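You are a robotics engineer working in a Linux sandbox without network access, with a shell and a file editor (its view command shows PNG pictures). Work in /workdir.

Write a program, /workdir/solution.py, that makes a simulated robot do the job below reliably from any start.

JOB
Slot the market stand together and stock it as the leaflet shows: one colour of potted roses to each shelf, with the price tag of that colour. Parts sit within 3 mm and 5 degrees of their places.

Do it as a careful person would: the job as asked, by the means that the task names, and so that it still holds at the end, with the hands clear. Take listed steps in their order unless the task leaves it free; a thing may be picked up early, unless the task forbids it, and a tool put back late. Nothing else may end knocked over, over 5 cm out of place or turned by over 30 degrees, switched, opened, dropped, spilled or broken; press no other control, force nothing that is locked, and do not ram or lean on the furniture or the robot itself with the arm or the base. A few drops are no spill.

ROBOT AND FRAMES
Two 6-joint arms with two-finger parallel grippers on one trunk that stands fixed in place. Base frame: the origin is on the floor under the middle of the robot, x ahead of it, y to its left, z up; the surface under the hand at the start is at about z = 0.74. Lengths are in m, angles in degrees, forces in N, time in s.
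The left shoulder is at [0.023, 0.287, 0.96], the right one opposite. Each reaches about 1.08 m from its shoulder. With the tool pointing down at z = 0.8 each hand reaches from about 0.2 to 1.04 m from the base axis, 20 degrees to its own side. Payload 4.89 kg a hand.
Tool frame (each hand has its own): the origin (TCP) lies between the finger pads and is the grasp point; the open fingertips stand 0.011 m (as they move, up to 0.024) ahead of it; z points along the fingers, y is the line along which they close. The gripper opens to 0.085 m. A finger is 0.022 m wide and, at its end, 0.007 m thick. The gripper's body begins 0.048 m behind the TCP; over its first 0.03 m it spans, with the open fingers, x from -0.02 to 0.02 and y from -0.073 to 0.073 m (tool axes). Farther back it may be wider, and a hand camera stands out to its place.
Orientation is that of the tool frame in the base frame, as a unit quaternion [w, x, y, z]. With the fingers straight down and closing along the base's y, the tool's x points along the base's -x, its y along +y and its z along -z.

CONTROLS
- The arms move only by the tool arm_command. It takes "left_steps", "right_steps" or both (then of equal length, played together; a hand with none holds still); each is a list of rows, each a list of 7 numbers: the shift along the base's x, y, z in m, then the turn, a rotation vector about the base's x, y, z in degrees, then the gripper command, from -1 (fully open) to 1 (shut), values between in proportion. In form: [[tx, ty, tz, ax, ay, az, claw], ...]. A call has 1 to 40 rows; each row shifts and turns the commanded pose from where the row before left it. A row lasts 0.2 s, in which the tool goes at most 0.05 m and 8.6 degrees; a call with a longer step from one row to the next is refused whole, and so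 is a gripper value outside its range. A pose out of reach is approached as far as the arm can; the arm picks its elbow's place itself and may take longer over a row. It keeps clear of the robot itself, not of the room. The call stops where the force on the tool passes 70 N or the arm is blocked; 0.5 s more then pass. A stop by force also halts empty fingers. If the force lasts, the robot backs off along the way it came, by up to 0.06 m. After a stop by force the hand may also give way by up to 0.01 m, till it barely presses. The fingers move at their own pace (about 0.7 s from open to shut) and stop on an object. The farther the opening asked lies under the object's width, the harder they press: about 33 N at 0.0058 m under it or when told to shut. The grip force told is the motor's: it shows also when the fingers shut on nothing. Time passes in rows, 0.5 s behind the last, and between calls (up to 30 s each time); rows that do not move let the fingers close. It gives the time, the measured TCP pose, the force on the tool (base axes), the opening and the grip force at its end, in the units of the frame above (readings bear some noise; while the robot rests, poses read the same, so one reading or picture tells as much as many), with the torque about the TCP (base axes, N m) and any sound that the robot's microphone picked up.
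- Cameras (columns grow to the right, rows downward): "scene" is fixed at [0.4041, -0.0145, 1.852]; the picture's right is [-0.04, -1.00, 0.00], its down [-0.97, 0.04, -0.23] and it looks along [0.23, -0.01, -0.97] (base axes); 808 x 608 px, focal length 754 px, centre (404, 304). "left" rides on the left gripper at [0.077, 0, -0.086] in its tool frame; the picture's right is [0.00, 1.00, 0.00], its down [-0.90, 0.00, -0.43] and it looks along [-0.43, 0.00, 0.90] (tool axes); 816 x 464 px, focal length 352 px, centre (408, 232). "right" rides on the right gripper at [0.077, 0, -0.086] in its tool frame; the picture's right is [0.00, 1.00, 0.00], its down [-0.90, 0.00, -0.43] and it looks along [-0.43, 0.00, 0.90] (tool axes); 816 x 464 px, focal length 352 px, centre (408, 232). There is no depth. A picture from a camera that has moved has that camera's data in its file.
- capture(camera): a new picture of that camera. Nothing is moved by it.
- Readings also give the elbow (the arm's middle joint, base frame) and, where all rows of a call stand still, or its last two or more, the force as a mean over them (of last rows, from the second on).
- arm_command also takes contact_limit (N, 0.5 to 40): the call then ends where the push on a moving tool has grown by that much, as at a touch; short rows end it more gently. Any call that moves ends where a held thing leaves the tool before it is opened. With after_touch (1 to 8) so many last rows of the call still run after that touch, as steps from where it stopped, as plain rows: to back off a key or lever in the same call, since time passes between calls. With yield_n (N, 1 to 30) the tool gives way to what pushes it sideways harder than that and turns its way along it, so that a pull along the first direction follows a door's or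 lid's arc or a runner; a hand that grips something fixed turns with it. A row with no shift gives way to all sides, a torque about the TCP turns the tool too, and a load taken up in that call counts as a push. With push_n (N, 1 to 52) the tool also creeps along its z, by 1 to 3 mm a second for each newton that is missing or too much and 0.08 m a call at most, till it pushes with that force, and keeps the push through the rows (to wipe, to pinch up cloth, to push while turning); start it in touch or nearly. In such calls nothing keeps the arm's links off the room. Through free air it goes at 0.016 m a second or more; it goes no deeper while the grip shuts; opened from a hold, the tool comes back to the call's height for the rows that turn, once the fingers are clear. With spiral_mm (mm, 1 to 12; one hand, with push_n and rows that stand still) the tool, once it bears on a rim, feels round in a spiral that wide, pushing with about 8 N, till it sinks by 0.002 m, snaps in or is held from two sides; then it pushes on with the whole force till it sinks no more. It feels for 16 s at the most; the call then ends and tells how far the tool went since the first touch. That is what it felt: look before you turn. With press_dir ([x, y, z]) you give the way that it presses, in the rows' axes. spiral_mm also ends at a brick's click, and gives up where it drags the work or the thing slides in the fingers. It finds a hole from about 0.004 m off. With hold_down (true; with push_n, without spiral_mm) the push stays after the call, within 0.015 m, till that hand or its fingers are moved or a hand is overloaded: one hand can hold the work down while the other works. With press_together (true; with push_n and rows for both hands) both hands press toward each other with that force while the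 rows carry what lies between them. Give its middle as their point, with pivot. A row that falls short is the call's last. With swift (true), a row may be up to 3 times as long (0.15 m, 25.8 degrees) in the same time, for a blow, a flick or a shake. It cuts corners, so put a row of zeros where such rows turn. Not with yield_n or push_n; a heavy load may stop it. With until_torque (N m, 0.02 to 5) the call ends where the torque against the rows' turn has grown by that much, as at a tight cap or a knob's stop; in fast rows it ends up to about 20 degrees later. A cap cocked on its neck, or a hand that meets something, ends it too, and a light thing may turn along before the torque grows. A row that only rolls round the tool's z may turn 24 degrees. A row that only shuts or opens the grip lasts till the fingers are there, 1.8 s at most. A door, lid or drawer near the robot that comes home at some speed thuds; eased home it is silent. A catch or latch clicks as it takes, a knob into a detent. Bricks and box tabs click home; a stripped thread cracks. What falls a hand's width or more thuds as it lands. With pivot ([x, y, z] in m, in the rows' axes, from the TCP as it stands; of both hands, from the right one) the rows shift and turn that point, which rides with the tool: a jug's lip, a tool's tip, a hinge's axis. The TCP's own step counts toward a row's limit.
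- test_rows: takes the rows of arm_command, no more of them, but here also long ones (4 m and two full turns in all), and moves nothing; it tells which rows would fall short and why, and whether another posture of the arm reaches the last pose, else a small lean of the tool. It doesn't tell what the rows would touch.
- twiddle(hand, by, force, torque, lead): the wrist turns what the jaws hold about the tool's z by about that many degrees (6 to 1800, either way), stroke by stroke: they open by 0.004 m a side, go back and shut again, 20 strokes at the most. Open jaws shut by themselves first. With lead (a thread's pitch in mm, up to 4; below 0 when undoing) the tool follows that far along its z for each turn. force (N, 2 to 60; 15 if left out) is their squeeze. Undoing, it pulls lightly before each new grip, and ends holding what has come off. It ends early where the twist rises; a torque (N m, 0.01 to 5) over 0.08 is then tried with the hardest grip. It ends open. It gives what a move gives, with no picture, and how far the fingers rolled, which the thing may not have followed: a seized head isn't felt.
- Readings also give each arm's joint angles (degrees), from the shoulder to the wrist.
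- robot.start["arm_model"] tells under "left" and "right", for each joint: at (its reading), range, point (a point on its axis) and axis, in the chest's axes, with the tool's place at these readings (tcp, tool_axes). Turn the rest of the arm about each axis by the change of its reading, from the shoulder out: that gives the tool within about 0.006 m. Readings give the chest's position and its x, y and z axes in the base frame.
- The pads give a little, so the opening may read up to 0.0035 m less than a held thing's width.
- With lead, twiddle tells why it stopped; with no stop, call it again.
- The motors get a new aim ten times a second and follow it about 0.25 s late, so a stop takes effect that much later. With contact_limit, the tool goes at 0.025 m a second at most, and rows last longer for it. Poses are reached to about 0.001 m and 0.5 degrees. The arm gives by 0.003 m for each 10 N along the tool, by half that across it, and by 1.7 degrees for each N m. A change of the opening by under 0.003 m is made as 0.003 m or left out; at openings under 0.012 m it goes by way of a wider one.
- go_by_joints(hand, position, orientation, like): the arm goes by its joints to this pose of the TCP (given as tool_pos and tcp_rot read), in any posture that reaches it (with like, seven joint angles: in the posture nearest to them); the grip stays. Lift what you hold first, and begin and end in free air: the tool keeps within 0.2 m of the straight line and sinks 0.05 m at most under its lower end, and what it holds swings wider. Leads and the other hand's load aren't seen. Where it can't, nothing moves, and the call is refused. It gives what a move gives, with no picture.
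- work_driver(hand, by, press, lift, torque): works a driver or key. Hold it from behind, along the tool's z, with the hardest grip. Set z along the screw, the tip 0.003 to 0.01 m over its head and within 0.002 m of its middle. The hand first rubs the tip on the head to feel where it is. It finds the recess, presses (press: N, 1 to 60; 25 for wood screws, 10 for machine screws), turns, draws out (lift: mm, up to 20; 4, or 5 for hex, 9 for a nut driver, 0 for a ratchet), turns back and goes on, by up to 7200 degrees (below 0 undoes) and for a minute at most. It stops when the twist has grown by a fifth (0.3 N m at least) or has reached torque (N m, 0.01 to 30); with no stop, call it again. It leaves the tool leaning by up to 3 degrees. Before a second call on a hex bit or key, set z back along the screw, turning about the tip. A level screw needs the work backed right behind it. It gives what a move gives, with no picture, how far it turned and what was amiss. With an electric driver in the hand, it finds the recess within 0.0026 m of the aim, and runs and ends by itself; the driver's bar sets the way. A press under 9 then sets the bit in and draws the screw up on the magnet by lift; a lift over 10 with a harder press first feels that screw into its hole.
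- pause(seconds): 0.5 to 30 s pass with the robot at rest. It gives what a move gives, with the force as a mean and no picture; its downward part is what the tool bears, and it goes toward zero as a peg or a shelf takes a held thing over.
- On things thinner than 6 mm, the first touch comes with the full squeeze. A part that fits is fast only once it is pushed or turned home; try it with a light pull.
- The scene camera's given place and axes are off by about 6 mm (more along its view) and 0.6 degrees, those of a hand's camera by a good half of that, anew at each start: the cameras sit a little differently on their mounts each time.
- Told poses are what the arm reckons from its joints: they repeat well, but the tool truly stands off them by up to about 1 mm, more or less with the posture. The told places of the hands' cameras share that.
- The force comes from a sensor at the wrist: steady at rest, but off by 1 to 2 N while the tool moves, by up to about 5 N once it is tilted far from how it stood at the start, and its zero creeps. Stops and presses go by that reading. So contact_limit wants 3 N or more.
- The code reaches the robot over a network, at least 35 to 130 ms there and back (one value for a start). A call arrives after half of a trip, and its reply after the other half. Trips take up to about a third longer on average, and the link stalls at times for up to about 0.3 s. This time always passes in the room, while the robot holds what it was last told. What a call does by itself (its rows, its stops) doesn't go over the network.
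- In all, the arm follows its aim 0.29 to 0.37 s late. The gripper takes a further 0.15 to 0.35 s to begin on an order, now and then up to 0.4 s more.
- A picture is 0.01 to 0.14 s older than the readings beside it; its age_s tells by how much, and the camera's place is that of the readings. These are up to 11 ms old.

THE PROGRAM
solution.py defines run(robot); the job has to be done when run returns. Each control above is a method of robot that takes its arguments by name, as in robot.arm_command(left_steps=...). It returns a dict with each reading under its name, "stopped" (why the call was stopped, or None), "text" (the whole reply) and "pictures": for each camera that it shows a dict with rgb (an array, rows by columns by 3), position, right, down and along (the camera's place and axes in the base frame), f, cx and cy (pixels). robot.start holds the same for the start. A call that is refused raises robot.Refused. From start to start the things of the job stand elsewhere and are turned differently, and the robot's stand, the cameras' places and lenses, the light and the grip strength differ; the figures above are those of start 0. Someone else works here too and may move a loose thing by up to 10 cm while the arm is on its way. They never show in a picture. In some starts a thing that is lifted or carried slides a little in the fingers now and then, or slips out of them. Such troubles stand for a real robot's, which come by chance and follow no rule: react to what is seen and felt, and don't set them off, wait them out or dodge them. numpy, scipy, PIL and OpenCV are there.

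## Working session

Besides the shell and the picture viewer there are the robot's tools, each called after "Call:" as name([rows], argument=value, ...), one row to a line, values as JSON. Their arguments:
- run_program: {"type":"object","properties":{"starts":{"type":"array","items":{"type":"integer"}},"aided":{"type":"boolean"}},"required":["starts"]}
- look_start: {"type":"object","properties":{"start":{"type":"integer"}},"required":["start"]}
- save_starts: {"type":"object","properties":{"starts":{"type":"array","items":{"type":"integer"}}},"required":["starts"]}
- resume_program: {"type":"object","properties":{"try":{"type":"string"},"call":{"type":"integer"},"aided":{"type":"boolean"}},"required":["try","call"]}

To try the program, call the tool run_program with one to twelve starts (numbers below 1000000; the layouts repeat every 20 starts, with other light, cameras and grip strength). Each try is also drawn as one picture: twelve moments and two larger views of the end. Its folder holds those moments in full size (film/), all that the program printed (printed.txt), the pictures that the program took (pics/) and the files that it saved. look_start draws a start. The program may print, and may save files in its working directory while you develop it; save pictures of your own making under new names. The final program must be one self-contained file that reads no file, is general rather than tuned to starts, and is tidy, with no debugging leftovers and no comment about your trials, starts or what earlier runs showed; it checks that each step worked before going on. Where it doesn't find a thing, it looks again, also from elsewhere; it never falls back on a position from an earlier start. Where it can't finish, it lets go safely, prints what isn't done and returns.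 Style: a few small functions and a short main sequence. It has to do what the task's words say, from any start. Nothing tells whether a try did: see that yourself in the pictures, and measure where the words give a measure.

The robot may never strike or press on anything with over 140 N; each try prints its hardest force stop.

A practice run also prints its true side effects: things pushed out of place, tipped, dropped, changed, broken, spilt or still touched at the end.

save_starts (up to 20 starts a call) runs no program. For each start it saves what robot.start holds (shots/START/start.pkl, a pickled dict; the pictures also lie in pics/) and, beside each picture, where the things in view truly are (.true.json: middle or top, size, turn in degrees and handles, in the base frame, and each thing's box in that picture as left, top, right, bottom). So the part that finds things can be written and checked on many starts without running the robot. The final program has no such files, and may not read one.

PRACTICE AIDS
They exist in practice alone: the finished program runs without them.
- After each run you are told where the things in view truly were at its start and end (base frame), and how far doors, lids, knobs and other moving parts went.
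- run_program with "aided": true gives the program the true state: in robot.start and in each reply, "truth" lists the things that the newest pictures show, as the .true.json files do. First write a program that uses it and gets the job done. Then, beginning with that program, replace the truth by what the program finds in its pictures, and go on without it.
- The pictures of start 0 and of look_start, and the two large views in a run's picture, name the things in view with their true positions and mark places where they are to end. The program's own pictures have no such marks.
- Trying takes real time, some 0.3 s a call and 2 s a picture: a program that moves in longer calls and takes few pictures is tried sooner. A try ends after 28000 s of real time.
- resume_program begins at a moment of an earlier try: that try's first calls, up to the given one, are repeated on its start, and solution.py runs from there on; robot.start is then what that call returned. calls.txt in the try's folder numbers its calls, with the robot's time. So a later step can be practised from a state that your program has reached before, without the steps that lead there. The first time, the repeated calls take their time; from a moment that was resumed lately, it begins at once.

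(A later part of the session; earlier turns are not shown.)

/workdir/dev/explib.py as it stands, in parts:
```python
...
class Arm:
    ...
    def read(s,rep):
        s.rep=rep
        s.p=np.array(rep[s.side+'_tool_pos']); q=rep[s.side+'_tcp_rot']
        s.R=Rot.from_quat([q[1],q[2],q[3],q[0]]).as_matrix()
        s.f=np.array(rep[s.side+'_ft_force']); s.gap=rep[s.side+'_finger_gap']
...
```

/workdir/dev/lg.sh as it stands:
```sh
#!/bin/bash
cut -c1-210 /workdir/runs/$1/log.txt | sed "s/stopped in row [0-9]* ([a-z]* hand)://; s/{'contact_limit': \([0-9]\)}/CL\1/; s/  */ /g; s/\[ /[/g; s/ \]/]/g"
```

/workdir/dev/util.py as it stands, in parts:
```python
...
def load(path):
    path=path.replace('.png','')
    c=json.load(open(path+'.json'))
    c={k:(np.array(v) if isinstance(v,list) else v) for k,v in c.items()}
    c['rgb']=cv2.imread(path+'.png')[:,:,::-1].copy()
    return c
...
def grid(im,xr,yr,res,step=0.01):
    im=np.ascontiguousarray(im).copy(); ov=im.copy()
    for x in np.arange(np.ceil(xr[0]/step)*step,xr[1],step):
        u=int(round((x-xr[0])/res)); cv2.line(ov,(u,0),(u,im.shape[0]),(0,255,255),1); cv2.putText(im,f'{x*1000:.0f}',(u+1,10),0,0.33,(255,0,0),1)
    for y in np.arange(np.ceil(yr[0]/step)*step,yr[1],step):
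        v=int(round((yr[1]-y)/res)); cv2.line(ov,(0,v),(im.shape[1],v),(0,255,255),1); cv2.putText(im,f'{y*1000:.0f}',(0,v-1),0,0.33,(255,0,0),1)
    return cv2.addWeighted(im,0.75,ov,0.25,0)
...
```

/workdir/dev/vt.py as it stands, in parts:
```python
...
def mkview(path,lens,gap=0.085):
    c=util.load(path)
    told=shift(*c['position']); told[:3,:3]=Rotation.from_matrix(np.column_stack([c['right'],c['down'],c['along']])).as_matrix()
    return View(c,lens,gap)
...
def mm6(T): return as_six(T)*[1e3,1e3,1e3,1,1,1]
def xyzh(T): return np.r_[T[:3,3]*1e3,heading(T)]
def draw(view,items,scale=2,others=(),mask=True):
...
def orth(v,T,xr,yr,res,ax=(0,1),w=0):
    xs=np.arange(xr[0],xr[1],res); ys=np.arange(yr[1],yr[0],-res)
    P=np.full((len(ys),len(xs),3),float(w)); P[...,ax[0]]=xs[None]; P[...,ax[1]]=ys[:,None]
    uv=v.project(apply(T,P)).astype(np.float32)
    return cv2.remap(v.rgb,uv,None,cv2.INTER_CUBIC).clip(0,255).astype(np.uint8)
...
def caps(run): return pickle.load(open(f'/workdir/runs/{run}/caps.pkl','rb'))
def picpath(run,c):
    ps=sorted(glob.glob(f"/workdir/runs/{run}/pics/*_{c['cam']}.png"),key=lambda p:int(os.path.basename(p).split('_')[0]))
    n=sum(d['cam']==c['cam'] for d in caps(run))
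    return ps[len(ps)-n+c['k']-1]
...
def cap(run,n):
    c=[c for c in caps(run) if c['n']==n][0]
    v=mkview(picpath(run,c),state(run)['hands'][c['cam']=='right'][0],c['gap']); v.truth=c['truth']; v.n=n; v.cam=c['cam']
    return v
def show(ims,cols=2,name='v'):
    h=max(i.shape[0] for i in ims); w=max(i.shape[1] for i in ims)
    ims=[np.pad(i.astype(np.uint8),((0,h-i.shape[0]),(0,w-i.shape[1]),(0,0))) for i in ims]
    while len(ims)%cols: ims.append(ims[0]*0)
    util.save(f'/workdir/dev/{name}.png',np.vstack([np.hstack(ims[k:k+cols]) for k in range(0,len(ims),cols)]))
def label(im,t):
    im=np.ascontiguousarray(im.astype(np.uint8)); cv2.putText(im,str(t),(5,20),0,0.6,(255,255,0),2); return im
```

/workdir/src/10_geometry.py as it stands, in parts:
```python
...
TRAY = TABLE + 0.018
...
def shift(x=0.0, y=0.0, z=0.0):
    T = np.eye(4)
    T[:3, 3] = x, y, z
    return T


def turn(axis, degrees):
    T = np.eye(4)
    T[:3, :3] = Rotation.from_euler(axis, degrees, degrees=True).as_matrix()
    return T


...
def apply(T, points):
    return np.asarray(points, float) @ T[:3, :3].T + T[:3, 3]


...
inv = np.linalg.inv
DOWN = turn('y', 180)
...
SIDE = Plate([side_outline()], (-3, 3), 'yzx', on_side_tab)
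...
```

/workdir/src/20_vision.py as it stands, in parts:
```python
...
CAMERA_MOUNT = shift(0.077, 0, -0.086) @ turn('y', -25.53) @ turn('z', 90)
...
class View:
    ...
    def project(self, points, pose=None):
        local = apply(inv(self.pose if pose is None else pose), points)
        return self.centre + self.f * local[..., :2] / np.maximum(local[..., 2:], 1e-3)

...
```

View /workdir/dev/v.png

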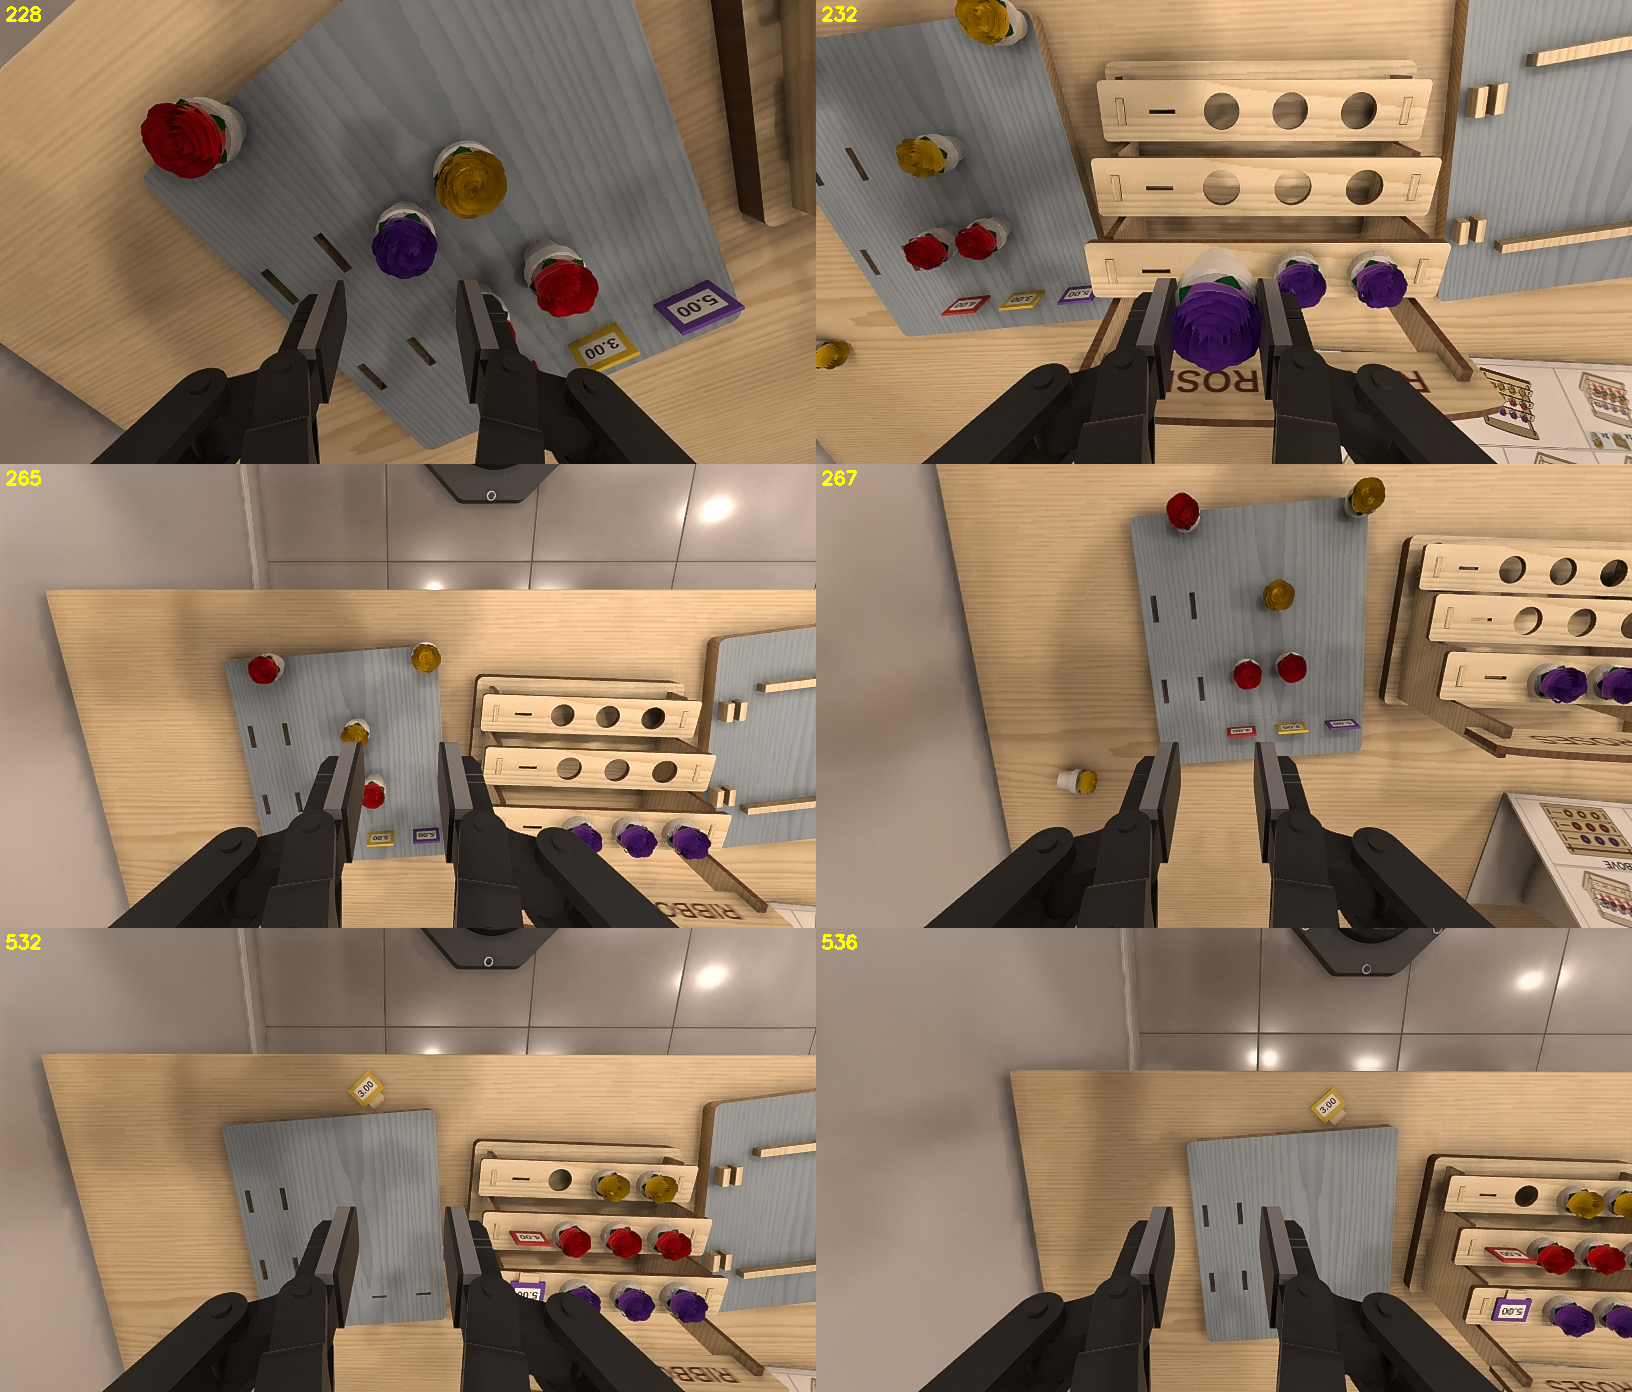

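```bash
cd /workdir; python3 - <<'E'
exec(open('/workdir/dev/vt.py').read())
R='014_start3'
for n in (36,40,73,106):
    v=cap(R,n)
    print(n,xyzh(v.tool),[(t['name'],t['centre'],t['yaw'],t['tilt']) for t in v.truth if 'side' in t['name'] or 'foot' in t['name']])
v=cap(R,36); S=shift(.7309,-.4459,TRAY)@turn('z',-83.5)
a=draw(v,[(SIDE,S)],2)[100:,400:1300]
v2=cap(R,40)
held=inv(shift(.7606,-.4423,.8623)@turn('z',6.5)@DOWN)@S
held[1,3]=0
b=draw(v2,[(SIDE,v2.tool@held)],2)[100:,400:1300]
show([a,b])
E
dev/lg.sh 014_start3 | awk '/^\[43 /,/^\[71 /' | cut -c1-120
```

```text
36 [ 759.69 -442.6   922.7  -173.59] [('stand foot', [0.759, -0.069, 0.749], -82.0, 0), ('stepped side', [0.732, -0.446, 0.837], -83.0, 0), ('stepped side', [0.737, -0.491, 0.837], -83.0, 0)]
40 [ 725.17   38.79  954.46 -172.18] [('stand foot', [0.759, -0.069, 0.749], -82.0, 0), ('stepped side', [0.696, 0.035, 0.916], -82.0, 1), ('stepped side', [0.737, -0.491, 0.837], -83.0, 0)]
73 [ 723.72   37.45  954.62 -171.78] [('stand foot', [0.76, -0.068, 0.749], -82.0, 0), ('stepped side', [0.695, 0.033, 0.918], -82.0, 1), ('stepped side', [0.737, -0.491, 0.837], -83.0, 0)]
106 [ 724.97   37.75  954.43 -171.82] [('stand foot', [0.761, -0.068, 0.749], -82.0, 0), ('stepped side', [0.696, 0.033, 0.918], -82.0, 1), ('stepped side', [0.737, -0.491, 0.837], -83.0, 0)]
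[43 86] r 8 CL4 e [0.8 0.1 11.7 0.1 0. 0.1] F [-0.3 0. 0.2] M [0.01 0. -0.03] gap 6.0 TOUCH
[44 87] r 1 e [0.4 0.1 11.6 0.1 -0.2 0.1] F [2.4 0. 4.2] M [-0.01 -0.07 -0.03] gap 6.0 
[45 88] r 1 e [0.6 0.1 11.7 -0.1 -0.1 0.1] F [-1.7 0.4 4.1] M [0.09 -0.01 -0.01] gap 6.0 
[46 89] r 1 e [0.4 1.3 11.9 -0.3 0. 0.] F [-1.9 -1.6 4.] M [0. -0.06 -0.03] gap 6.0 
[47 90] r 1 e [0.1 1.3 11.8 -0.2 -0.2 0.1] F [1.8 -0.1 3.4] M [0. -0.07 -0.01] gap 6.0 
[48 91] r 1 e [-0.3 0.6 11.7 -0.2 -0.2 0.1] F [2.1 0.2 2.7] M [0.08 -0.19 0.] gap 6.0 
[49 92] r 1 e [-0.7 0.1 11.6 -0.1 -0.2 0.1] F [2.3 0.8 4.1] M [0.02 0.1 0.] gap 6.0 
[50 93] r 1 e [-0.3 -0.2 11.6 -0.1 -0.1 0.1] F [-1.9 0.5 4.1] M [0.06 -0.08 -0.01] gap 6.0 
[51 94] r 1 e [0.2 0.6 11.8 -0.3 0. 0.1] F [-2.4 -0.8 4.5] M [-0.06 -0.08 -0.02] gap 6.0 
[52 94] r 1 e [0.7 0.6 12. -0.3 0.1 0.1] F [-3.9 -0.9 5.5] M [-0.05 0.05 -0.03] gap 6.0 
[53 95] r 1 e [0.5 1.1 12.2 -0.3 0.1 0.] F [-4.1 -1.8 6.5] M [-0.07 0.02 -0.03] gap 6.0 
[54 96] r 1 e [-0.1 1.7 11.5 -0.4 -0.1 0.1] F [-1.7 -1.5 5.4] M [-0.03 -0.13 -0.03] gap 6.0 
[55 97] r 1 e [-0.6 1.6 11.5 -0.2 -0.2 0.1] F [1.4 -0.4 4.3] M [0.02 -0.18 -0.02] gap 6.0 
[56 98] r 1 e [-1.6 0.2 11.5 -0.1 -0.2 0.1] F [1.7 0. 2.8] M [0.15 -0.11 0.] gap 6.0 
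[57 99] r 1 e [-1.3 -1. 11.6 0. -0.2 0.1] F [1.4 0.4 2.7] M [0.15 -0.01 0.01] gap 6.0 
[58 100] r 1 e [-1. -0.9 11.7 -0.1 -0.1 0.2] F [-1.5 0.2 4.4] M [0.1 -0.02 0.] gap 6.0 
[59 101] r 1 e [0.4 -1. 12. 0. 0.3 0.1] F [-3.3 0.1 5.7] M [0.08 0.08 0.] gap 6.0 
[60 102] r 1 e [0.8 0.1 12.1 -0.2 0.4 0.1] F [-4.2 -0.8 6.5] M [-0.05 0.24 -0.02] gap 6.0 
[61 103] r 1 e [1.7 0.5 12. -0.2 0.4 0.1] F [-5.5 -1.4 7.6] M [0.07 0.19 -0.03] gap 6.0 
[62 104] r 1 e [1.7 1.9 12.2 -0.5 0.2 0.] F [-4.2 -1.8 6.3] M [-0.08 0.06 -0.04] gap 6.0 
[63 105] r 1 e [0.9 2.7 11.6 -0.6 0.1 0.1] F [-2.4 -1.8 4.4] M [-0.1 -0.03 -0.05] gap 6.0 
[64 106] r 1 e [-0.3 3.1 11.4 -0.3 -0.2 0.1] F [1. -0.7 3.6] M [-0.07 -0.13 -0.02] gap 6.0 
[65 106] r 1 e [-2.3 2.4 11.1 -0.2 -0.2 0.1] F [2.7 0.1 1.2] M [0. -0.08 0.01] gap 6.0 
[66 107] r 1 e [-2.8 1. 11.2 -0.1 -0.2 0.2] F [2.5 0.7 4.] M [0.03 -0.04 0.05] gap 6.0 
[67 108] r 1 e [-2.5 -0.9 11.2 0.1 -0.2 0.2] F [2. 1.8 3.4] M [0.07 -0.14 0.05] gap 6.0 
[68 109] r 1 e [-2.4 -1.7 11.1 0.3 -0.1 0.2] F [-1.4 2.1 4.2] M [0.12 -0.04 0.05] gap 6.0 
[69 110] r 1 e [-0.9 -1.9 11.6 0.2 0.4 0.2] F [-4. 1.4 4.9] M [0.14 0.11 0.04] gap 6.0 
[70 111] r 1 e [1. -1.1 11.6 -0.1 0.4 0.1] F [-4.2 0.2 5.5] M [0. 0.23 -0.03] gap 6.0 
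[71 112] r 1 e [1.9 0.8 11.6 -0.2 0.4 0.1] F [-4.1 -0.5 6.] M [-0.05 0.21 -0.05] gap 6.0 
```

View /workdir/dev/v.png

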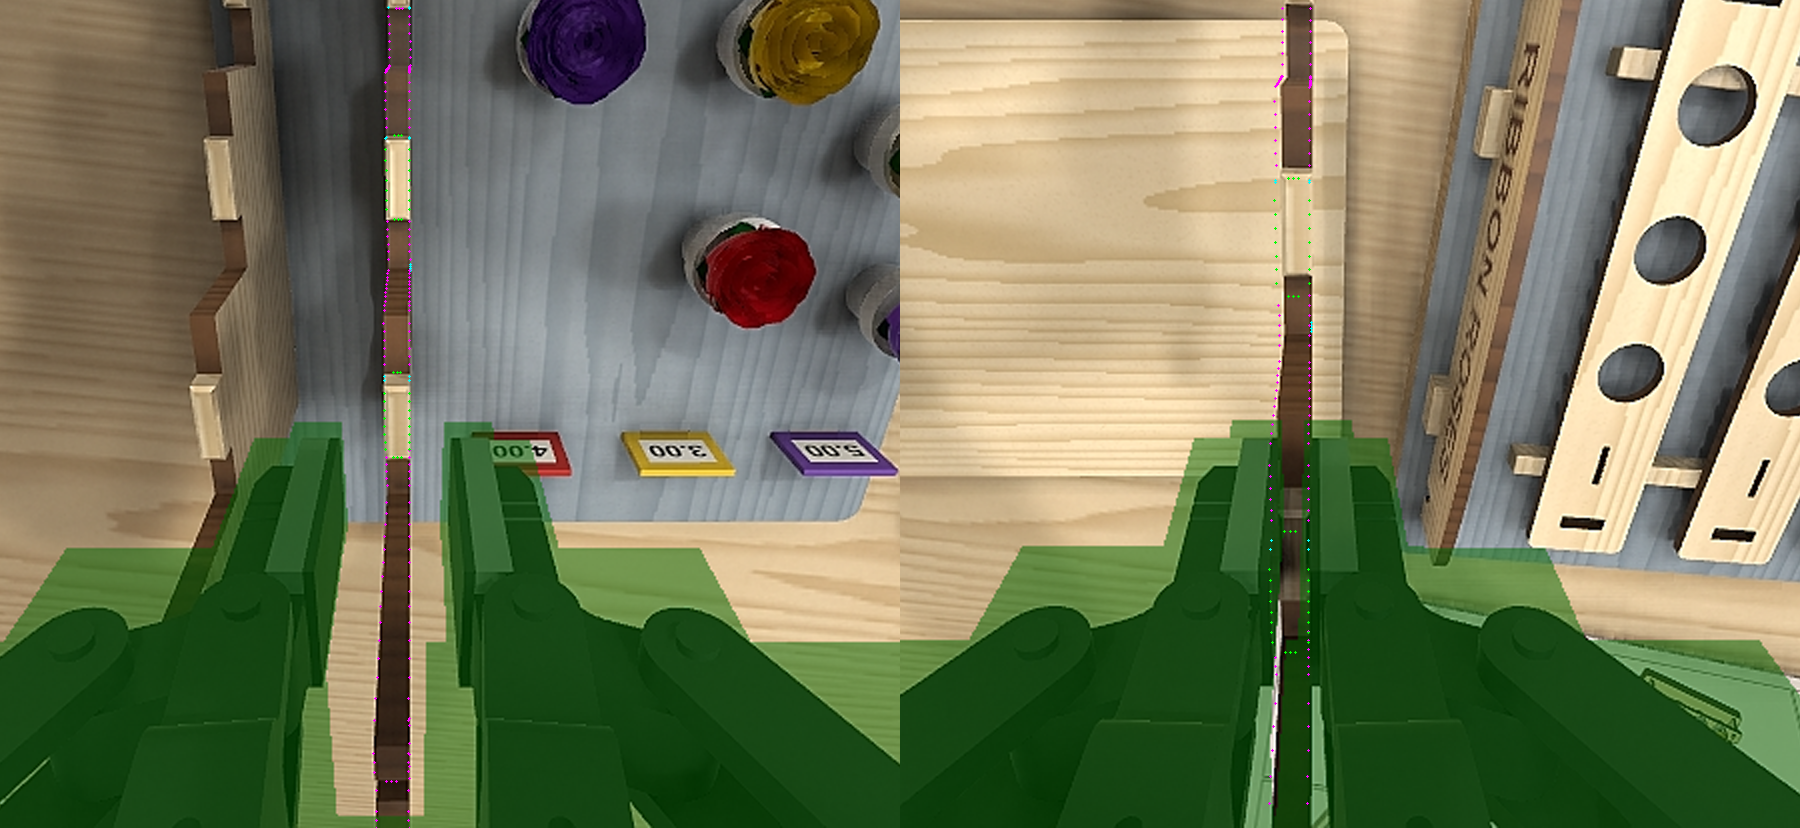

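```bash
cd /workdir; cat > dev/slides.py <<'E'
"""true pose of held things in the tool frame"""
exec(open('/workdir/dev/vt.py').read())
for R in sys.argv[1:]:
    out=[]
    for c in caps(R):
        j=json.load(open(picpath(R,c).replace('.png','.json')))
        told=shift(*j['position']); told[:3,:3]=Rotation.from_matrix(np.column_stack([j['right'],j['down'],j['along']])).as_matrix()
        tool=told@inv(CAMERA_MOUNT)
        for t in c['truth'] or []:
            p=apply(inv(tool),t['centre'])*1e3
            if abs(p[1])<4 and abs(p[0])<60 and -10<p[2]<55: out.append(f"{c['n']}:{t['name'].split()[-1]} x{p[0]:.0f} z{p[2]:.0f} t{t['tilt']}")
    print(R,' | '.join(out))
E
python3 dev/slides.py 014_start{0,2,3,8,13,15}
```

```text
014_start0 40:side x28 z25 t0 | 53:side x29 z26 t0 | 69:shelf x-0 z16 t0 | 82:shelf x-0 z16 t0 | 95:shelf x-0 z16 t0 | 143:rose x1 z21 t0 | 156:rose x1 z21 t0 | 311:rose x0 z22 t0 | 324:rose x1 z20 t0 | 337:rose x0 z20 t1 | 350:tag x-0 z37 t2 | 373:rose x1 z21 t0 | 386:rose x1 z21 t0 | 399:rose x2 z21 t0 | 412:tag x2 z39 t0
014_start2 40:side x29 z27 t0 | 60:side x28 z19 t0 | 76:shelf x3 z15 t0 | 89:shelf x4 z15 t0 | 102:shelf x2 z16 t0 | 155:rose x1 z20 t0 | 181:rose x0 z20 t0 | 325:rose x0 z19 t1 | 338:rose x-0 z19 t0 | 351:rose x-0 z20 t0 | 364:tag x0 z40 t0 | 397:tag x3 z40 t17 | 461:tag x1 z38 t0 | 526:rose x1 z20 t0
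014_start3 40:side x29 z39 t1 | 73:side x29 z37 t1 | 106:side x29 z36 t1 | 139:side x29 z36 t1
014_start8 40:side x28 z25 t0 | 53:side x28 z19 t0 | 69:shelf x3 z15 t0 | 96:shelf x2 z16 t0 | 109:shelf x3 z16 t0 | 168:rose x-0 z19 t1 | 181:rose x1 z19 t0 | 223:rose x-0 z21 t0 | 236:rose x-1 z21 t0 | 249:rose x-1 z22 t1 | 262:tag x-1 z39 t0 | 288:tag x-0 z38 t1 | 290:tag x-0 z37 t1 | 292:tag x-0 z37 t1 | 302:rose x-2 z19 t0 | 315:rose x-2 z20 t0 | 328:rose x-2 z20 t0 | 341:tag x-1 z38 t0
014_start13 38:side x28 z26 t0 | 53:side x29 z26 t0 | 67:shelf x1 z17 t0 | 85:shelf x1 z15 t0 | 100:shelf x1 z16 t0 | 154:rose x1 z19 t0 | 180:rose x1 z21 t0 | 314:rose x1 z18 t0 | 327:rose x1 z20 t0 | 340:rose x1 z20 t0 | 353:tag x1 z38 t0 | 410:tag x2 z36 t2 | 412:tag x2 z36 t2 | 414:tag x2 z36 t2 | 424:rose x1 z19 t0 | 437:rose x-0 z19 t0 | 458:rose x-0 z19 t0 | 471:tag x-0 z38 t0 | 473:tag x-0 z38 t0
014_start15 66:side x28 z26 t0 | 79:side x28 z26 t0 | 101:shelf x1 z15 t0 | 126:shelf x-0 z15 t0 | 153:shelf x0 z15 t0 | 206:rose x-0 z19 t0 | 219:rose x-0 z21 t1 | 445:rose x0 z20 t0 | 458:rose x0 z19 t1 | 471:rose x1 z20 t0 | 484:tag x2 z38 t0 | 497:rose x1 z21 t0 | 510:rose x0 z22 t0
```

```bash
cd /workdir; for s in 2 8 13; do echo "## $s"; dev/lg.sh 014_start$s | awk '/===== .* tag/{p=1} /===== .* rose/{p=0} p' | grep -v "r 1 e \|capture\|fit stand\|stock\|CL5\|CL6\|r 1 \[" | cut -c1-150 | head -42; done
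```

```text
## 2
[188 323] ===== purple tag [78. 38. 104.]
[196 332] fit TAG 4 q=0.63 d [0.02 1.17 -0.1 0. 0. -6.02] at [803.2 -112.8 757.9 -86.7] 
[196 332] plan 3.7 right at [803. -113. 758. -87.] grasp [-0. -0. 45. 0. -0. 90.] tool [803. -113. 803. 0. -0. 3.]
[198 335] fit TAG 1 q=0.68 d [0.85 -0.07 -0.4 0. 0. 0.42] at [803.1 -113.7 757.6 -86.3] 
[202 344] fit held TAG 1 q=0.31 d [0.83 0.35 0.11 -0.09 -0.01 0.14] at [765.5 54.8 999.3 -100.6] 
[202 344] fit held TAG 1 q=0.46 d [2.84 -0.26 2.59 0.36 -9.95 -0.46] at [765.7 52.7 996.8 -100.] 
[204 347] insert err [-7.83 -28. 73.52 5.17 -1.42 0.28]
[205 349] r 34 CL4 e [-7.3 -22.5 52.4 4.2 -1.2 0.4] F [-0.3 0.7 0.1] M [-0.08 -0.04 0.02] gap 36.0 
[209 354] r 24 CL4 e [-8.4 -17.4 38.4 3.3 -1.8 0.3] F [0.1 0.2 -0.4] M [-0.04 0.01 0.] gap 36.0 
[213 358] r 19 CL4 e [-8.8 -13.7 30.3 2.8 -1.8 0.3] F [-0.4 0.2 -0.3] M [-0.04 -0.05 0.01] gap 36.0 
[218 362] r 15 CL4 e [-9.6 -11.4 23.7 2.3 -1.7 0.3] F [0.4 0.1 0.1] M [-0.01 0.06 -0.01] gap 36.0 
[224 368] r 13 CL4 e [-10.2 -9.3 17.5 1.8 -1.8 0.4] F [-0.2 0.2 -0.3] M [-0.03 -0.03 0.] gap 36.0 
[230 373] r 10 CL4 e [-10.3 -7.1 13.7 1.8 -1.8 0.4] F [0.6 0.7 0.] M [-0.09 0.09 0.] gap 36.0 
[234 377] TROUBLE in insert it does not go in
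[234 377] TROUBLE in put it does not go in
[236 378] fit held TAG 1 q=0.45 d [0.03 -0.27 0.01 0.13 -0.02 -0.29] at [765.2 100.3 932.1 -101.2] 
[236 378] fit held TAG 1 q=0.48 d [0.82 -0.13 -0.72 0.26 -0.44 -0.37] at [764.9 99.7 933. -101.1] 
[238 380] insert err [-11.73 -8.01 22.23 1.61 -2.09 0.29]
[239 381] r 13 CL4 e [-11.2 -7.3 17.3 1.6 -2.1 0.3] F [-0.4 0.1 -0.6] M [-0.02 -0.04 0.01] gap 36.0 
[247 390] r 10 CL4 e [-9.5 -7.8 7.1 1.4 -1.8 0.3] F [0.6 0.6 0.7] M [-0.05 0.09 -0.01] gap 36.0 TOUCH
[267 407] r 8 CL4 e [-9.4 -8.4 5.5 1.1 -1.9 0.3] F [1. 2.5 13.1] M [-0.11 0.02 0.01] gap 36.0 
[277 416] r 8 CL4 e [-8.5 -7.4 2.1 1.2 -1.8 0.3] F [0.8 3.8 15.3] M [-0.05 0.03 0.] gap 36.0 
[277 416] inserted [-8.53 -7.41 2.13 1.23 -1.81 0.28]
[281 420] fit TAG 1 q=0.00 d [-0. -0.02 -0.05 0.01 -0. 0.] at [776.5 104.5 861.8 -10.6] 
[281 420] TROUBLE in check it does not sit in its place
[306 452] TROUBLE in fetch it is not to be seen
[315 463] fit TAG 4 q=0.70 d [2.15 1.34 0.07 0. 0. -5.12] at [786.2 212.3 758.1 -5.2] 
[315 463] plan 3.2 left at [786. 212. 758. -5.] grasp [-0. 0. 45. -0. -0. -90.] tool [786. 212. 803. -0. -0. -95.]
[318 470] fit TAG 1 q=0.00 d [0.01 0.01 -0. 0. 0. 0.] at [786.2 212.3 758. -5.2] 
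[318 470] TROUBLE in fetch it is not where it was
[358 538] ===== red tag [78. -12. 68.]
[358 538] plan 3.3 right at [812. -238. 758. -86.] grasp [-0. -0. 45. 0. -0. 90.] tool [812. -238. 803. 0. -0. 4.]
[360 541] fit TAG 1 q=0.68 d [-0.01 -0.32 -0.26 0. 0. -0.11] at [811.9 -237.7 757.7 -86.] 
[364 549] fit held TAG 1 q=0.36 d [1.32 0.81 0.1 -0.16 0.03 -0.31] at [756.4 4.8 963.1 -100.5] 
[364 549] fit held TAG 1 q=0.55 d [2.75 0.05 5.35 0.04 -9.44 -0.1] at [756.9 3.2 957.9 -100.7] 
[366 554] insert err [-1.17 -0.54 15.24 -0.08 -0.04 -0.12]
[367 556] r 8 CL4 e [0. -0.5 6.4 -0.1 -0. -0.1] F [0.1 0.7 0.2] M [-0.07 -0.01 0.] gap 36.0 TOUCH
[395 581] TROUBLE in insert it does not go in
[395 581] TROUBLE in put it does not go in
[397 582] fit held TAG 1 q=0.31 d [-0.15 -0.32 -0.02 0.05 -0. 0.43] at [758.6 10.1 967.8 -101.3] 
[397 582] fit held TAG 1 q=0.58 d [1.89 0.31 -4.72 -0.34 3.38 0.17] at [757.8 8.9 972.7 -101.1] 
[399 587] insert err [-0.78 -0.06 13.49 0.14 0.06 0.21]
## 8
[201 359] ===== purple tag [78. 38. 104.]
[201 359] plan 4.0 right at [779. -166. 758. -91.] grasp [-0. -0. 45. 0. -0. 90.] tool [779. -166. 803. -0. -0. -1.]
[203 363] fit TAG 1 q=0.65 d [0.33 -0.26 -0.42 0. 0. 0.58] at [779.1 -166.5 757.6 -90.6] 
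[207 376] fit held TAG 1 q=0.35 d [0.61 -0.31 0.07 0.11 -0.01 -0.06] at [784.9 48.4 1000.5 -90.] 
[207 376] fit held TAG 1 q=0.44 d [1.58 -0.02 3.47 0.17 -8.86 -0.51] at [784.6 47.4 997.1 -89.6] 
[207 376] TROUBLE in put it has shifted in the fingers
[209 378] fit held TAG 1 q=0.37 d [0.6 -0.28 0.07 0.1 -0.01 -0.09] at [784.8 48.4 1000.4 -90.] 
[209 378] fit held TAG 1 q=0.43 d [1.59 -0.02 3.47 0.17 -8.87 -0.5] at [784.6 47.5 997. -89.6] 
[209 378] TROUBLE in put it has shifted in the fingers
[211 379] fit held TAG 1 q=0.35 d [0.62 -0.31 0.07 0.11 -0.01 -0.08] at [784.9 48.4 1000.4 -90.] 
[211 379] fit held TAG 1 q=0.43 d [1.58 -0.01 3.49 0.16 -8.86 -0.49] at [784.6 47.5 997. -89.6] 
[211 379] TROUBLE in put it has shifted in the fingers
[213 380] fit held TAG 1 q=0.35 d [0.63 -0.27 0.07 0.1 -0.01 -0.05] at [784.8 48.4 1000.4 -90.] 
[213 380] fit held TAG 1 q=0.43 d [1.57 -0.01 3.51 0.16 -8.87 -0.49] at [784.5 47.5 996.9 -89.6] 
[213 380] TROUBLE in put it has shifted in the fingers
[215 387] r 11 CL4 [778.5 -165.3 803.9] F [-0.2 -0.2 1.1] M [0.04 -0.02 0.02] gap 36.1 
[256 473] ===== red tag [78. -12. 68.]
[256 473] plan 3.4 right at [779. -291. 758. -90.] grasp [-0. -0. 45. 0. -0. 90.] tool [779. -291. 803. 0. -0. 0.]
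[258 476] fit TAG 1 q=0.74 d [-0.1 -0.37 -0.38 0. 0. -0.22] at [778.9 -290.6 757.6 -90.1] 
[262 490] fit held TAG 1 q=0.35 d [0.56 -0.05 0.05 0.04 0.01 -0.18] at [784.6 -2. 966.9 -90.1] 
[262 490] fit held TAG 1 q=0.59 d [4.83 -0.31 1.29 0.26 -9.45 -0.03] at [784.8 -6.3 965.7 -90.3] 
[264 496] insert err [-0.54 -0.05 16.63 0.15 -0.04 0.14]
[265 498] r 8 CL4 e [-0.6 0.3 8.3 0.1 -0. 0.1] F [0.3 -0.3 0.5] M [0.05 0.04 0.] gap 36.1 TOUCH
[268 501] r 4 CL4 e [1.4 -0.2 4.2 0.1 -0. 0.1] F [0.1 0.1 0.7] M [0.01 0.02 -0.01] gap 36.1 TOUCH
[270 503] r 3 CL4 e [1.6 0.3 0. 0.1 -0.2 0.2] F [-0.2 0.6 3.4] M [0.08 0.02 0.] gap 36.1 
[270 503] inserted [1.56 0.25 0.03 0.15 -0.2 0.15]
[274 508] fit TAG 1 q=0.27 d [2.38 2.46 2. -1.14 0.97 -0.1] at [787.7 51. 827.6 -0.2] 
[274 508] TROUBLE in check it does not sit in its place
[282 518] fit TAG 4 q=0.68 d [-1.27 1.96 0.12 0. 0. 4.57] at [794.9 114.1 758.1 -1.7] 
[282 518] fit TAG 4 q=0.87 d [0.64 2.04 -0.09 0. 0. -1.6] at [780.1 -227.5 757.9 -88.6] 
[282 518] plan 5.2 right at [780. -228. 758. -89.] grasp [-0. -0. 45. 0. -0. 90.] tool [780. -228. 803. 0. -0. 1.]
[284 521] fit TAG 1 q=0.69 d [1.18 -1.28 -0.01 0. 0. -0.34] at [778.8 -228.7 758. -88.9] 
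[288 534] fit held TAG 1 q=0.16 d [0.11 0.04 0.01 -0.01 0. 0.03] at [785.1 -0.1 962.8 -90.1] 
[288 534] fit held TAG 1 q=0.27 d [0.94 0.05 0.64 -0.05 -0.95 0.05] at [785.1 -0.9 962.1 -90.1] 
[288 534] TROUBLE in put it has shifted in the fingers
[290 536] fit held TAG 1 q=0.16 d [0.1 0.04 0.01 -0.02 0. 0.03] at [785.2 -0.2 962.9 -90.2] 
[290 536] fit held TAG 1 q=0.25 d [0.88 0.05 0.69 -0.06 -0.89 0.05] at [785.2 -1. 962.2 -90.2] 
[290 536] TROUBLE in put it has shifted in the fingers
[292 537] fit held TAG 1 q=0.16 d [0.11 0.03 0.01 -0.01 0. 0.03] at [785.2 -0.2 962.9 -90.2] 
[292 537] fit held TAG 1 q=0.25 d [0.94 0.05 0.58 -0.05 -0.87 0.04] at [785.2 -1.1 962.3 -90.2] 
[292 537] TROUBLE in put it has shifted in the fingers
[294 545] r 11 CL4 [779.3 -228.4 803.7] F [-0.7 -0.4 3.2] M [0.06 -0.04 0.01] gap 36.1 
## 13
[187 331] ===== purple tag [78. 38. 104.]
[187 331] plan 15.9 right at [768. -308. 758. -81.] grasp [-0. -0. 45. 0. -0. 90.] tool [768. -308. 803. 0. -0. 9.]
[189 334] fit TAG 1 q=0.70 d [-0.76 0.06 -0.12 0. 0. -0.45] at [767.9 -307.3 757.9 -81.2] 
[193 342] fit held TAG 1 q=0.33 d [1.26 0.55 0.14 -0.15 -0.01 0.03] at [702.5 -203.3 1001.6 179.7] 
[193 342] fit held TAG 1 q=0.51 d [2.72 -0.21 2.83 0.04 -9.11 0.46] at [701.1 -204. 999. 179.3] 
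[195 347] insert err [0.35 0.05 15.92 -0.12 0.02 -0.07]
[196 349] r 8 CL4 e [0.3 0.1 6.4 -0.2 -0.1 -0.1] F [-0.3 0. 1.3] M [-0.01 -0.09 -0.01] gap 36.0 TOUCH
[222 374] r 4 CL4 e [-0.8 -3.3 4.2 0.1 0.1 -0.1] F [-0.3 0.8 0.3] M [-0.12 -0.06 -0.01] gap 36.0 TOUCH
[238 389] r 3 CL4 e [-0.6 -5.8 1.6 0.1 0. 0.] F [-0.4 0.7 1.1] M [-0.1 -0.11 0.] gap 36.0 TOUCH
[238 389] inserted [-0.55 -5.85 1.62 0.11 0.03 0.03]
[242 394] fit TAG 1 q=0.24 d [2.12 -0.46 -0.21 0.06 -0.39 -0.12] at [752.8 -205.8 862.3 -90.3] 
[242 394] TROUBLE in check it does not sit in its place
[263 422] TROUBLE in fetch it is not to be seen
[285 453] TROUBLE in fetch it is not to be seen
[307 485] TROUBLE in fetch it is not to be seen
[347 561] ===== red tag [78. -12. 68.]
[347 561] plan 2.9 right at [786. -431. 758. -80.] grasp [-0. -0. 45. 0. -0. 90.] tool [786. -431. 803. 0. -0. 10.]
[349 564] fit TAG 1 q=0.69 d [-1.1 -0.02 -0.15 0. 0. -0.92] at [785.7 -430.2 757.8 -81.4] 
[353 572] fit held TAG 1 q=0.33 d [1.25 0.18 0.15 -0.04 -0.01 0.03] at [651.5 -202.9 963.7 179.7] 
[353 572] fit held TAG 1 q=0.50 d [3.28 -0.37 1.99 0.28 -9.13 0.09] at [649.5 -203.4 961.9 179.7] 
[355 577] insert err [-0.13 -0.71 15.47 -0.08 -0.22 -0.17]
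[356 580] r 8 CL4 e [-0. -0.8 7.9 -0.1 -0.2 -0.2] F [0.6 0.6 1.2] M [-0.11 -0.02 0.01] gap 36.0 TOUCH
[383 605] r 4 CL4 e [1. -2. 5.2 0. 0.5 -0.2] F [-0.5 0.6 0.3] M [-0.13 -0.09 0.01] gap 36.0 TOUCH
[392 614] r 3 CL4 e [3.4 -3.9 2.6 -0. -0.2 0.3] F [-0.2 0.6 0.7] M [-0.1 -0.09 0.] gap 36.0 TOUCH
[392 614] inserted [3.37 -3.91 2.57 -0.04 -0.22 0.29]
[396 618] fit TAG 1 q=0.15 d [2.31 -0.88 -0.23 0.19 0.25 -0.18] at [702. -206.1 826.3 -90.3] 
[396 618] TROUBLE in check it does not sit in its place
[404 627] fit TAG 4 q=0.82 d [1.47 2.24 0.16 0. 0. -0.11] at [777.5 -369.1 758.2 -80.8] 
[404 627] plan 4.7 right at [777. -369. 758. -81.] grasp [-0. -0. 45. 0. -0. 90.] tool [777. -369. 803. 0. -0. 9.]
[406 630] fit TAG 1 q=0.66 d [-0.25 -0.52 -0.01 0. 0. -0.03] at [776.9 -368.9 758. -80.9] 
[410 638] fit held TAG 1 q=0.09 d [0.09 0.01 0.01 -0. 0. 0.01] at [653.5 -203.5 961.7 180.] 
[410 638] fit held TAG 1 q=0.18 d [-2.35 -0.03 -7.75 -0.03 6.94 0.12] at [655.9 -203.5 969.4 179.8] 
[410 638] TROUBLE in put it has shifted in the fingers
[412 640] fit held TAG 1 q=0.09 d [0.1 0.01 0.01 -0. 0. -0.] at [653.7 -203.6 961.6 180.] 
[412 640] fit held TAG 1 q=0.08 d [-0.86 -0.01 -11.08 -0.08 13.45 0.22] at [654.6 -203.5 972.7 179.7] 
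[412 640] TROUBLE in put it has shifted in the fingers
[414 641] fit held TAG 1 q=0.07 d [0.09 0.01 0.01 -0. 0. 0.] at [653.7 -203.6 961.6 180.] 
[414 641] fit held TAG 1 q=0.12 d [-1.15 -0.01 -10.29 -0.06 12.05 0.19] at [654.9 -203.5 971.9 179.8] 
[414 641] TROUBLE in put it has shifted in the fingers
[416 646] r 10 CL4 [777.7 -368.6 802.9] F [0.5 -0.7 1.2] M [-0.12 0.01 0.03] gap 36.0 the force on the tool changed by as much as was asked; the comma
[465 738] ===== yellow tag [78. -62. 32.]
[465 738] plan 4.8 right at [777. -370. 758. -83.] grasp [-0. -0. 45. 0. -0. 90.] tool [777. -370. 803. 0. -0. 7.]
```

View /workdir/runs/014_start2/film.png

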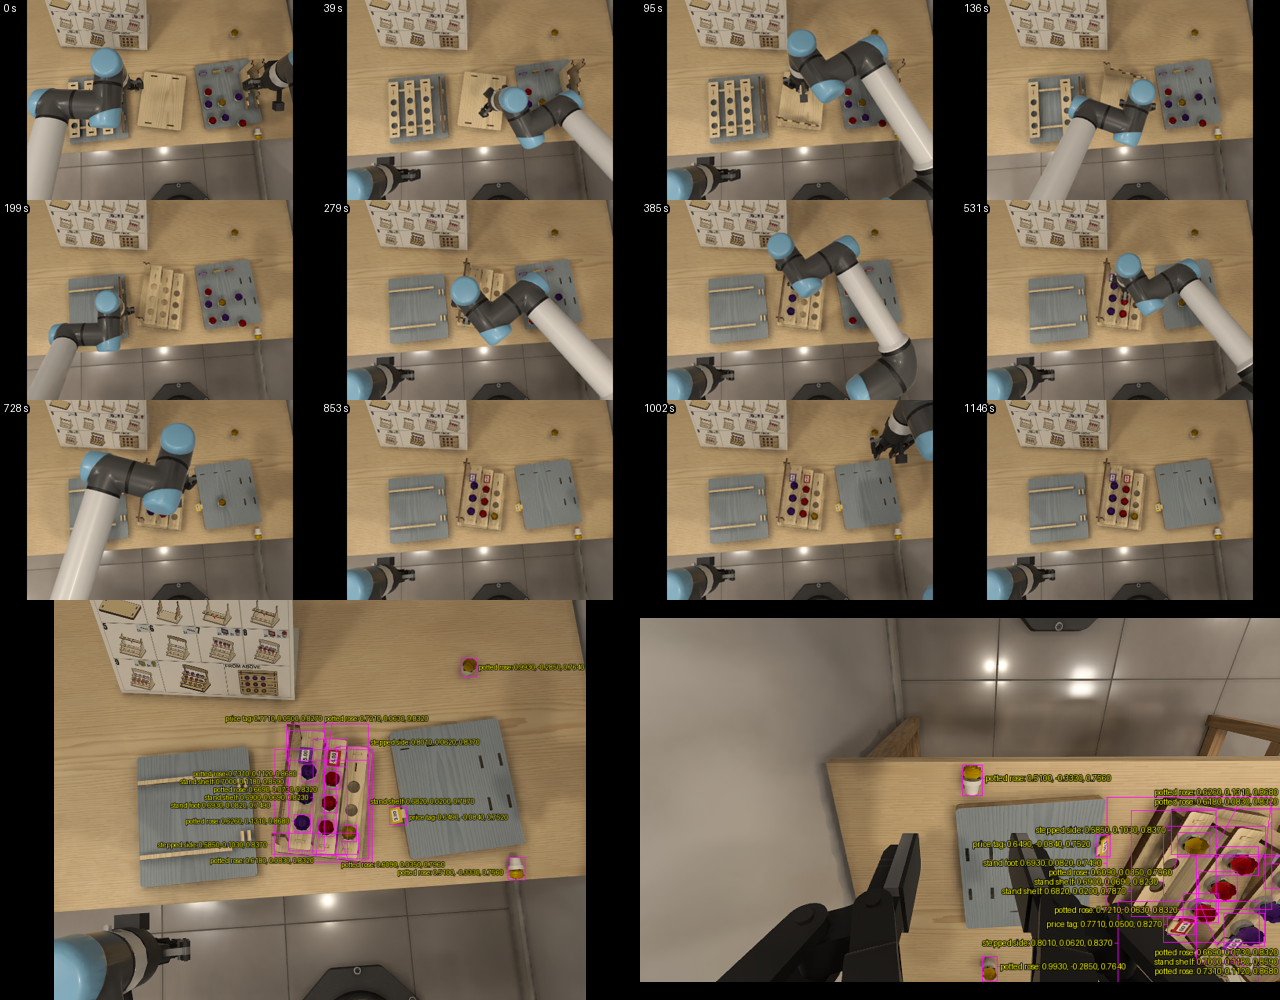

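```bash
cd /workdir; python3 - <<'E'
exec(open('/workdir/dev/vt.py').read())
R='014_start0'
ims=[]
def big(v,T,back=False):
    im=orth(v,T,(-.025,.025),(-.014,.034),0.0001,ax=(0,2),w=-0.0015)
    return util.grid(im,(-.025,.025),(-.014,.034),0.0001,0.005)
v=cap(R,165); T=shift(.7871,-.2253,TRAY)@turn('z',-90.5); ims.append(big(v,T))
v2=cap(R,169); tool=shift(.787,-.2248,.8052)@turn('z',-0.5)@DOWN; held=inv(tool)@T; held[1,3]=0; print(mm6(held)); ims.append(big(v2,v2.tool@held))
v=cap(R,462); T=shift(.648,-.112,.791)@turn('z',-77)@turn('x',-90)@shift(z=-.009); ims.append(big(v,T))
crop=lambda v,x,y,s=4: cv2.resize(v.rgb[y-60:y+60,x-62:x+63].clip(0,255),None,fx=s,fy=s,interpolation=cv2.INTER_CUBIC).clip(0,255)
ims+= [crop(v2,408,270),crop(cap(R,350),408,270),crop(cap(R,412),408,270)]
show(ims,3)
E
```

```text
[  -0.1     0.     47.2   127.28 -127.28   -0.  ]
```

View /workdir/dev/v.png

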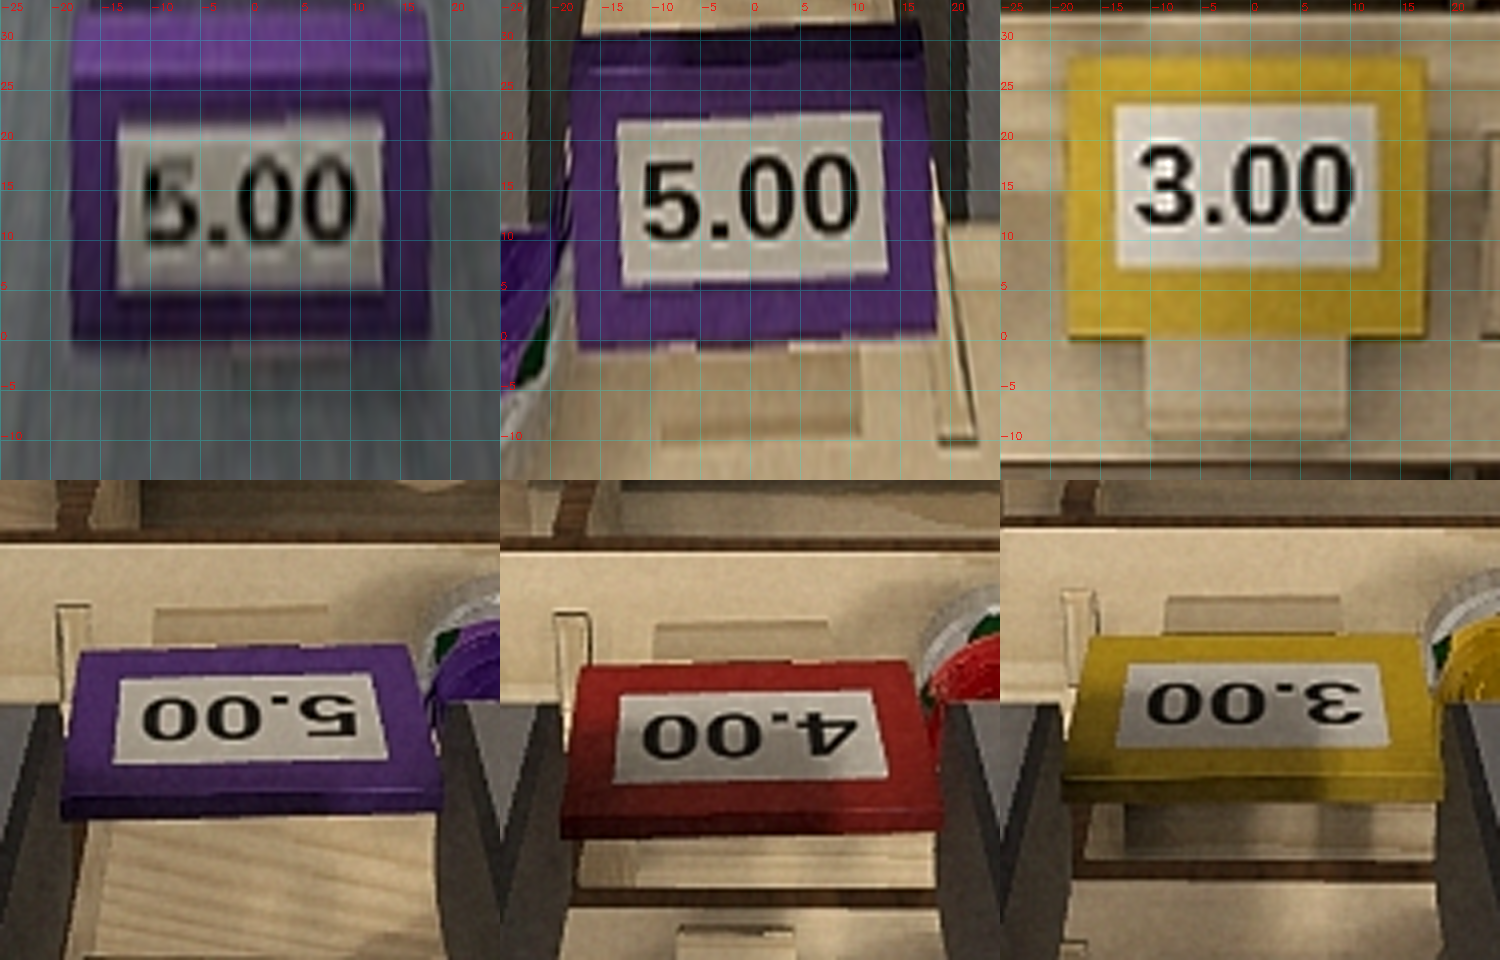

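```bash
cd /workdir; python3 - <<'E'
exec(open('/workdir/dev/vt.py').read())
res=[]
for s in (0,2,3,8,13,15):
    R=f'014_start{s}'
    for c in caps(R):
        j=json.load(open(picpath(R,c).replace('.png','.json')))
        for t in c['truth'] or []:
            if 'tag' in t['name'] and t['tilt']<5:
                T=shift(*t['centre'])@turn('z',t['yaw']); e=apply(inv(T),j['position']); d=np.linalg.norm(e)
                if e[1]>0: res.append((e[1]/d/d,R,c['n'],T))
res.sort(key=lambda r:-r[0]); ims=[]
for sc,R,n,T in res:
    v=cap(R,n); p=v.project(T[:3,3]).astype(int)
    if 30<p[0]<786 and 30<p[1]<434 and v.free[p[1],p[0]]:
        ims.append(label(cv2.resize(v.rgb[p[1]-30:p[1]+30,p[0]-30:p[0]+30],None,fx=4,fy=4,interpolation=cv2.INTER_CUBIC).clip(0,255),f'{R[9:]} {n}'))
    if len(ims)==6: break
show(ims,6)
E
```

```text
(no output)
```

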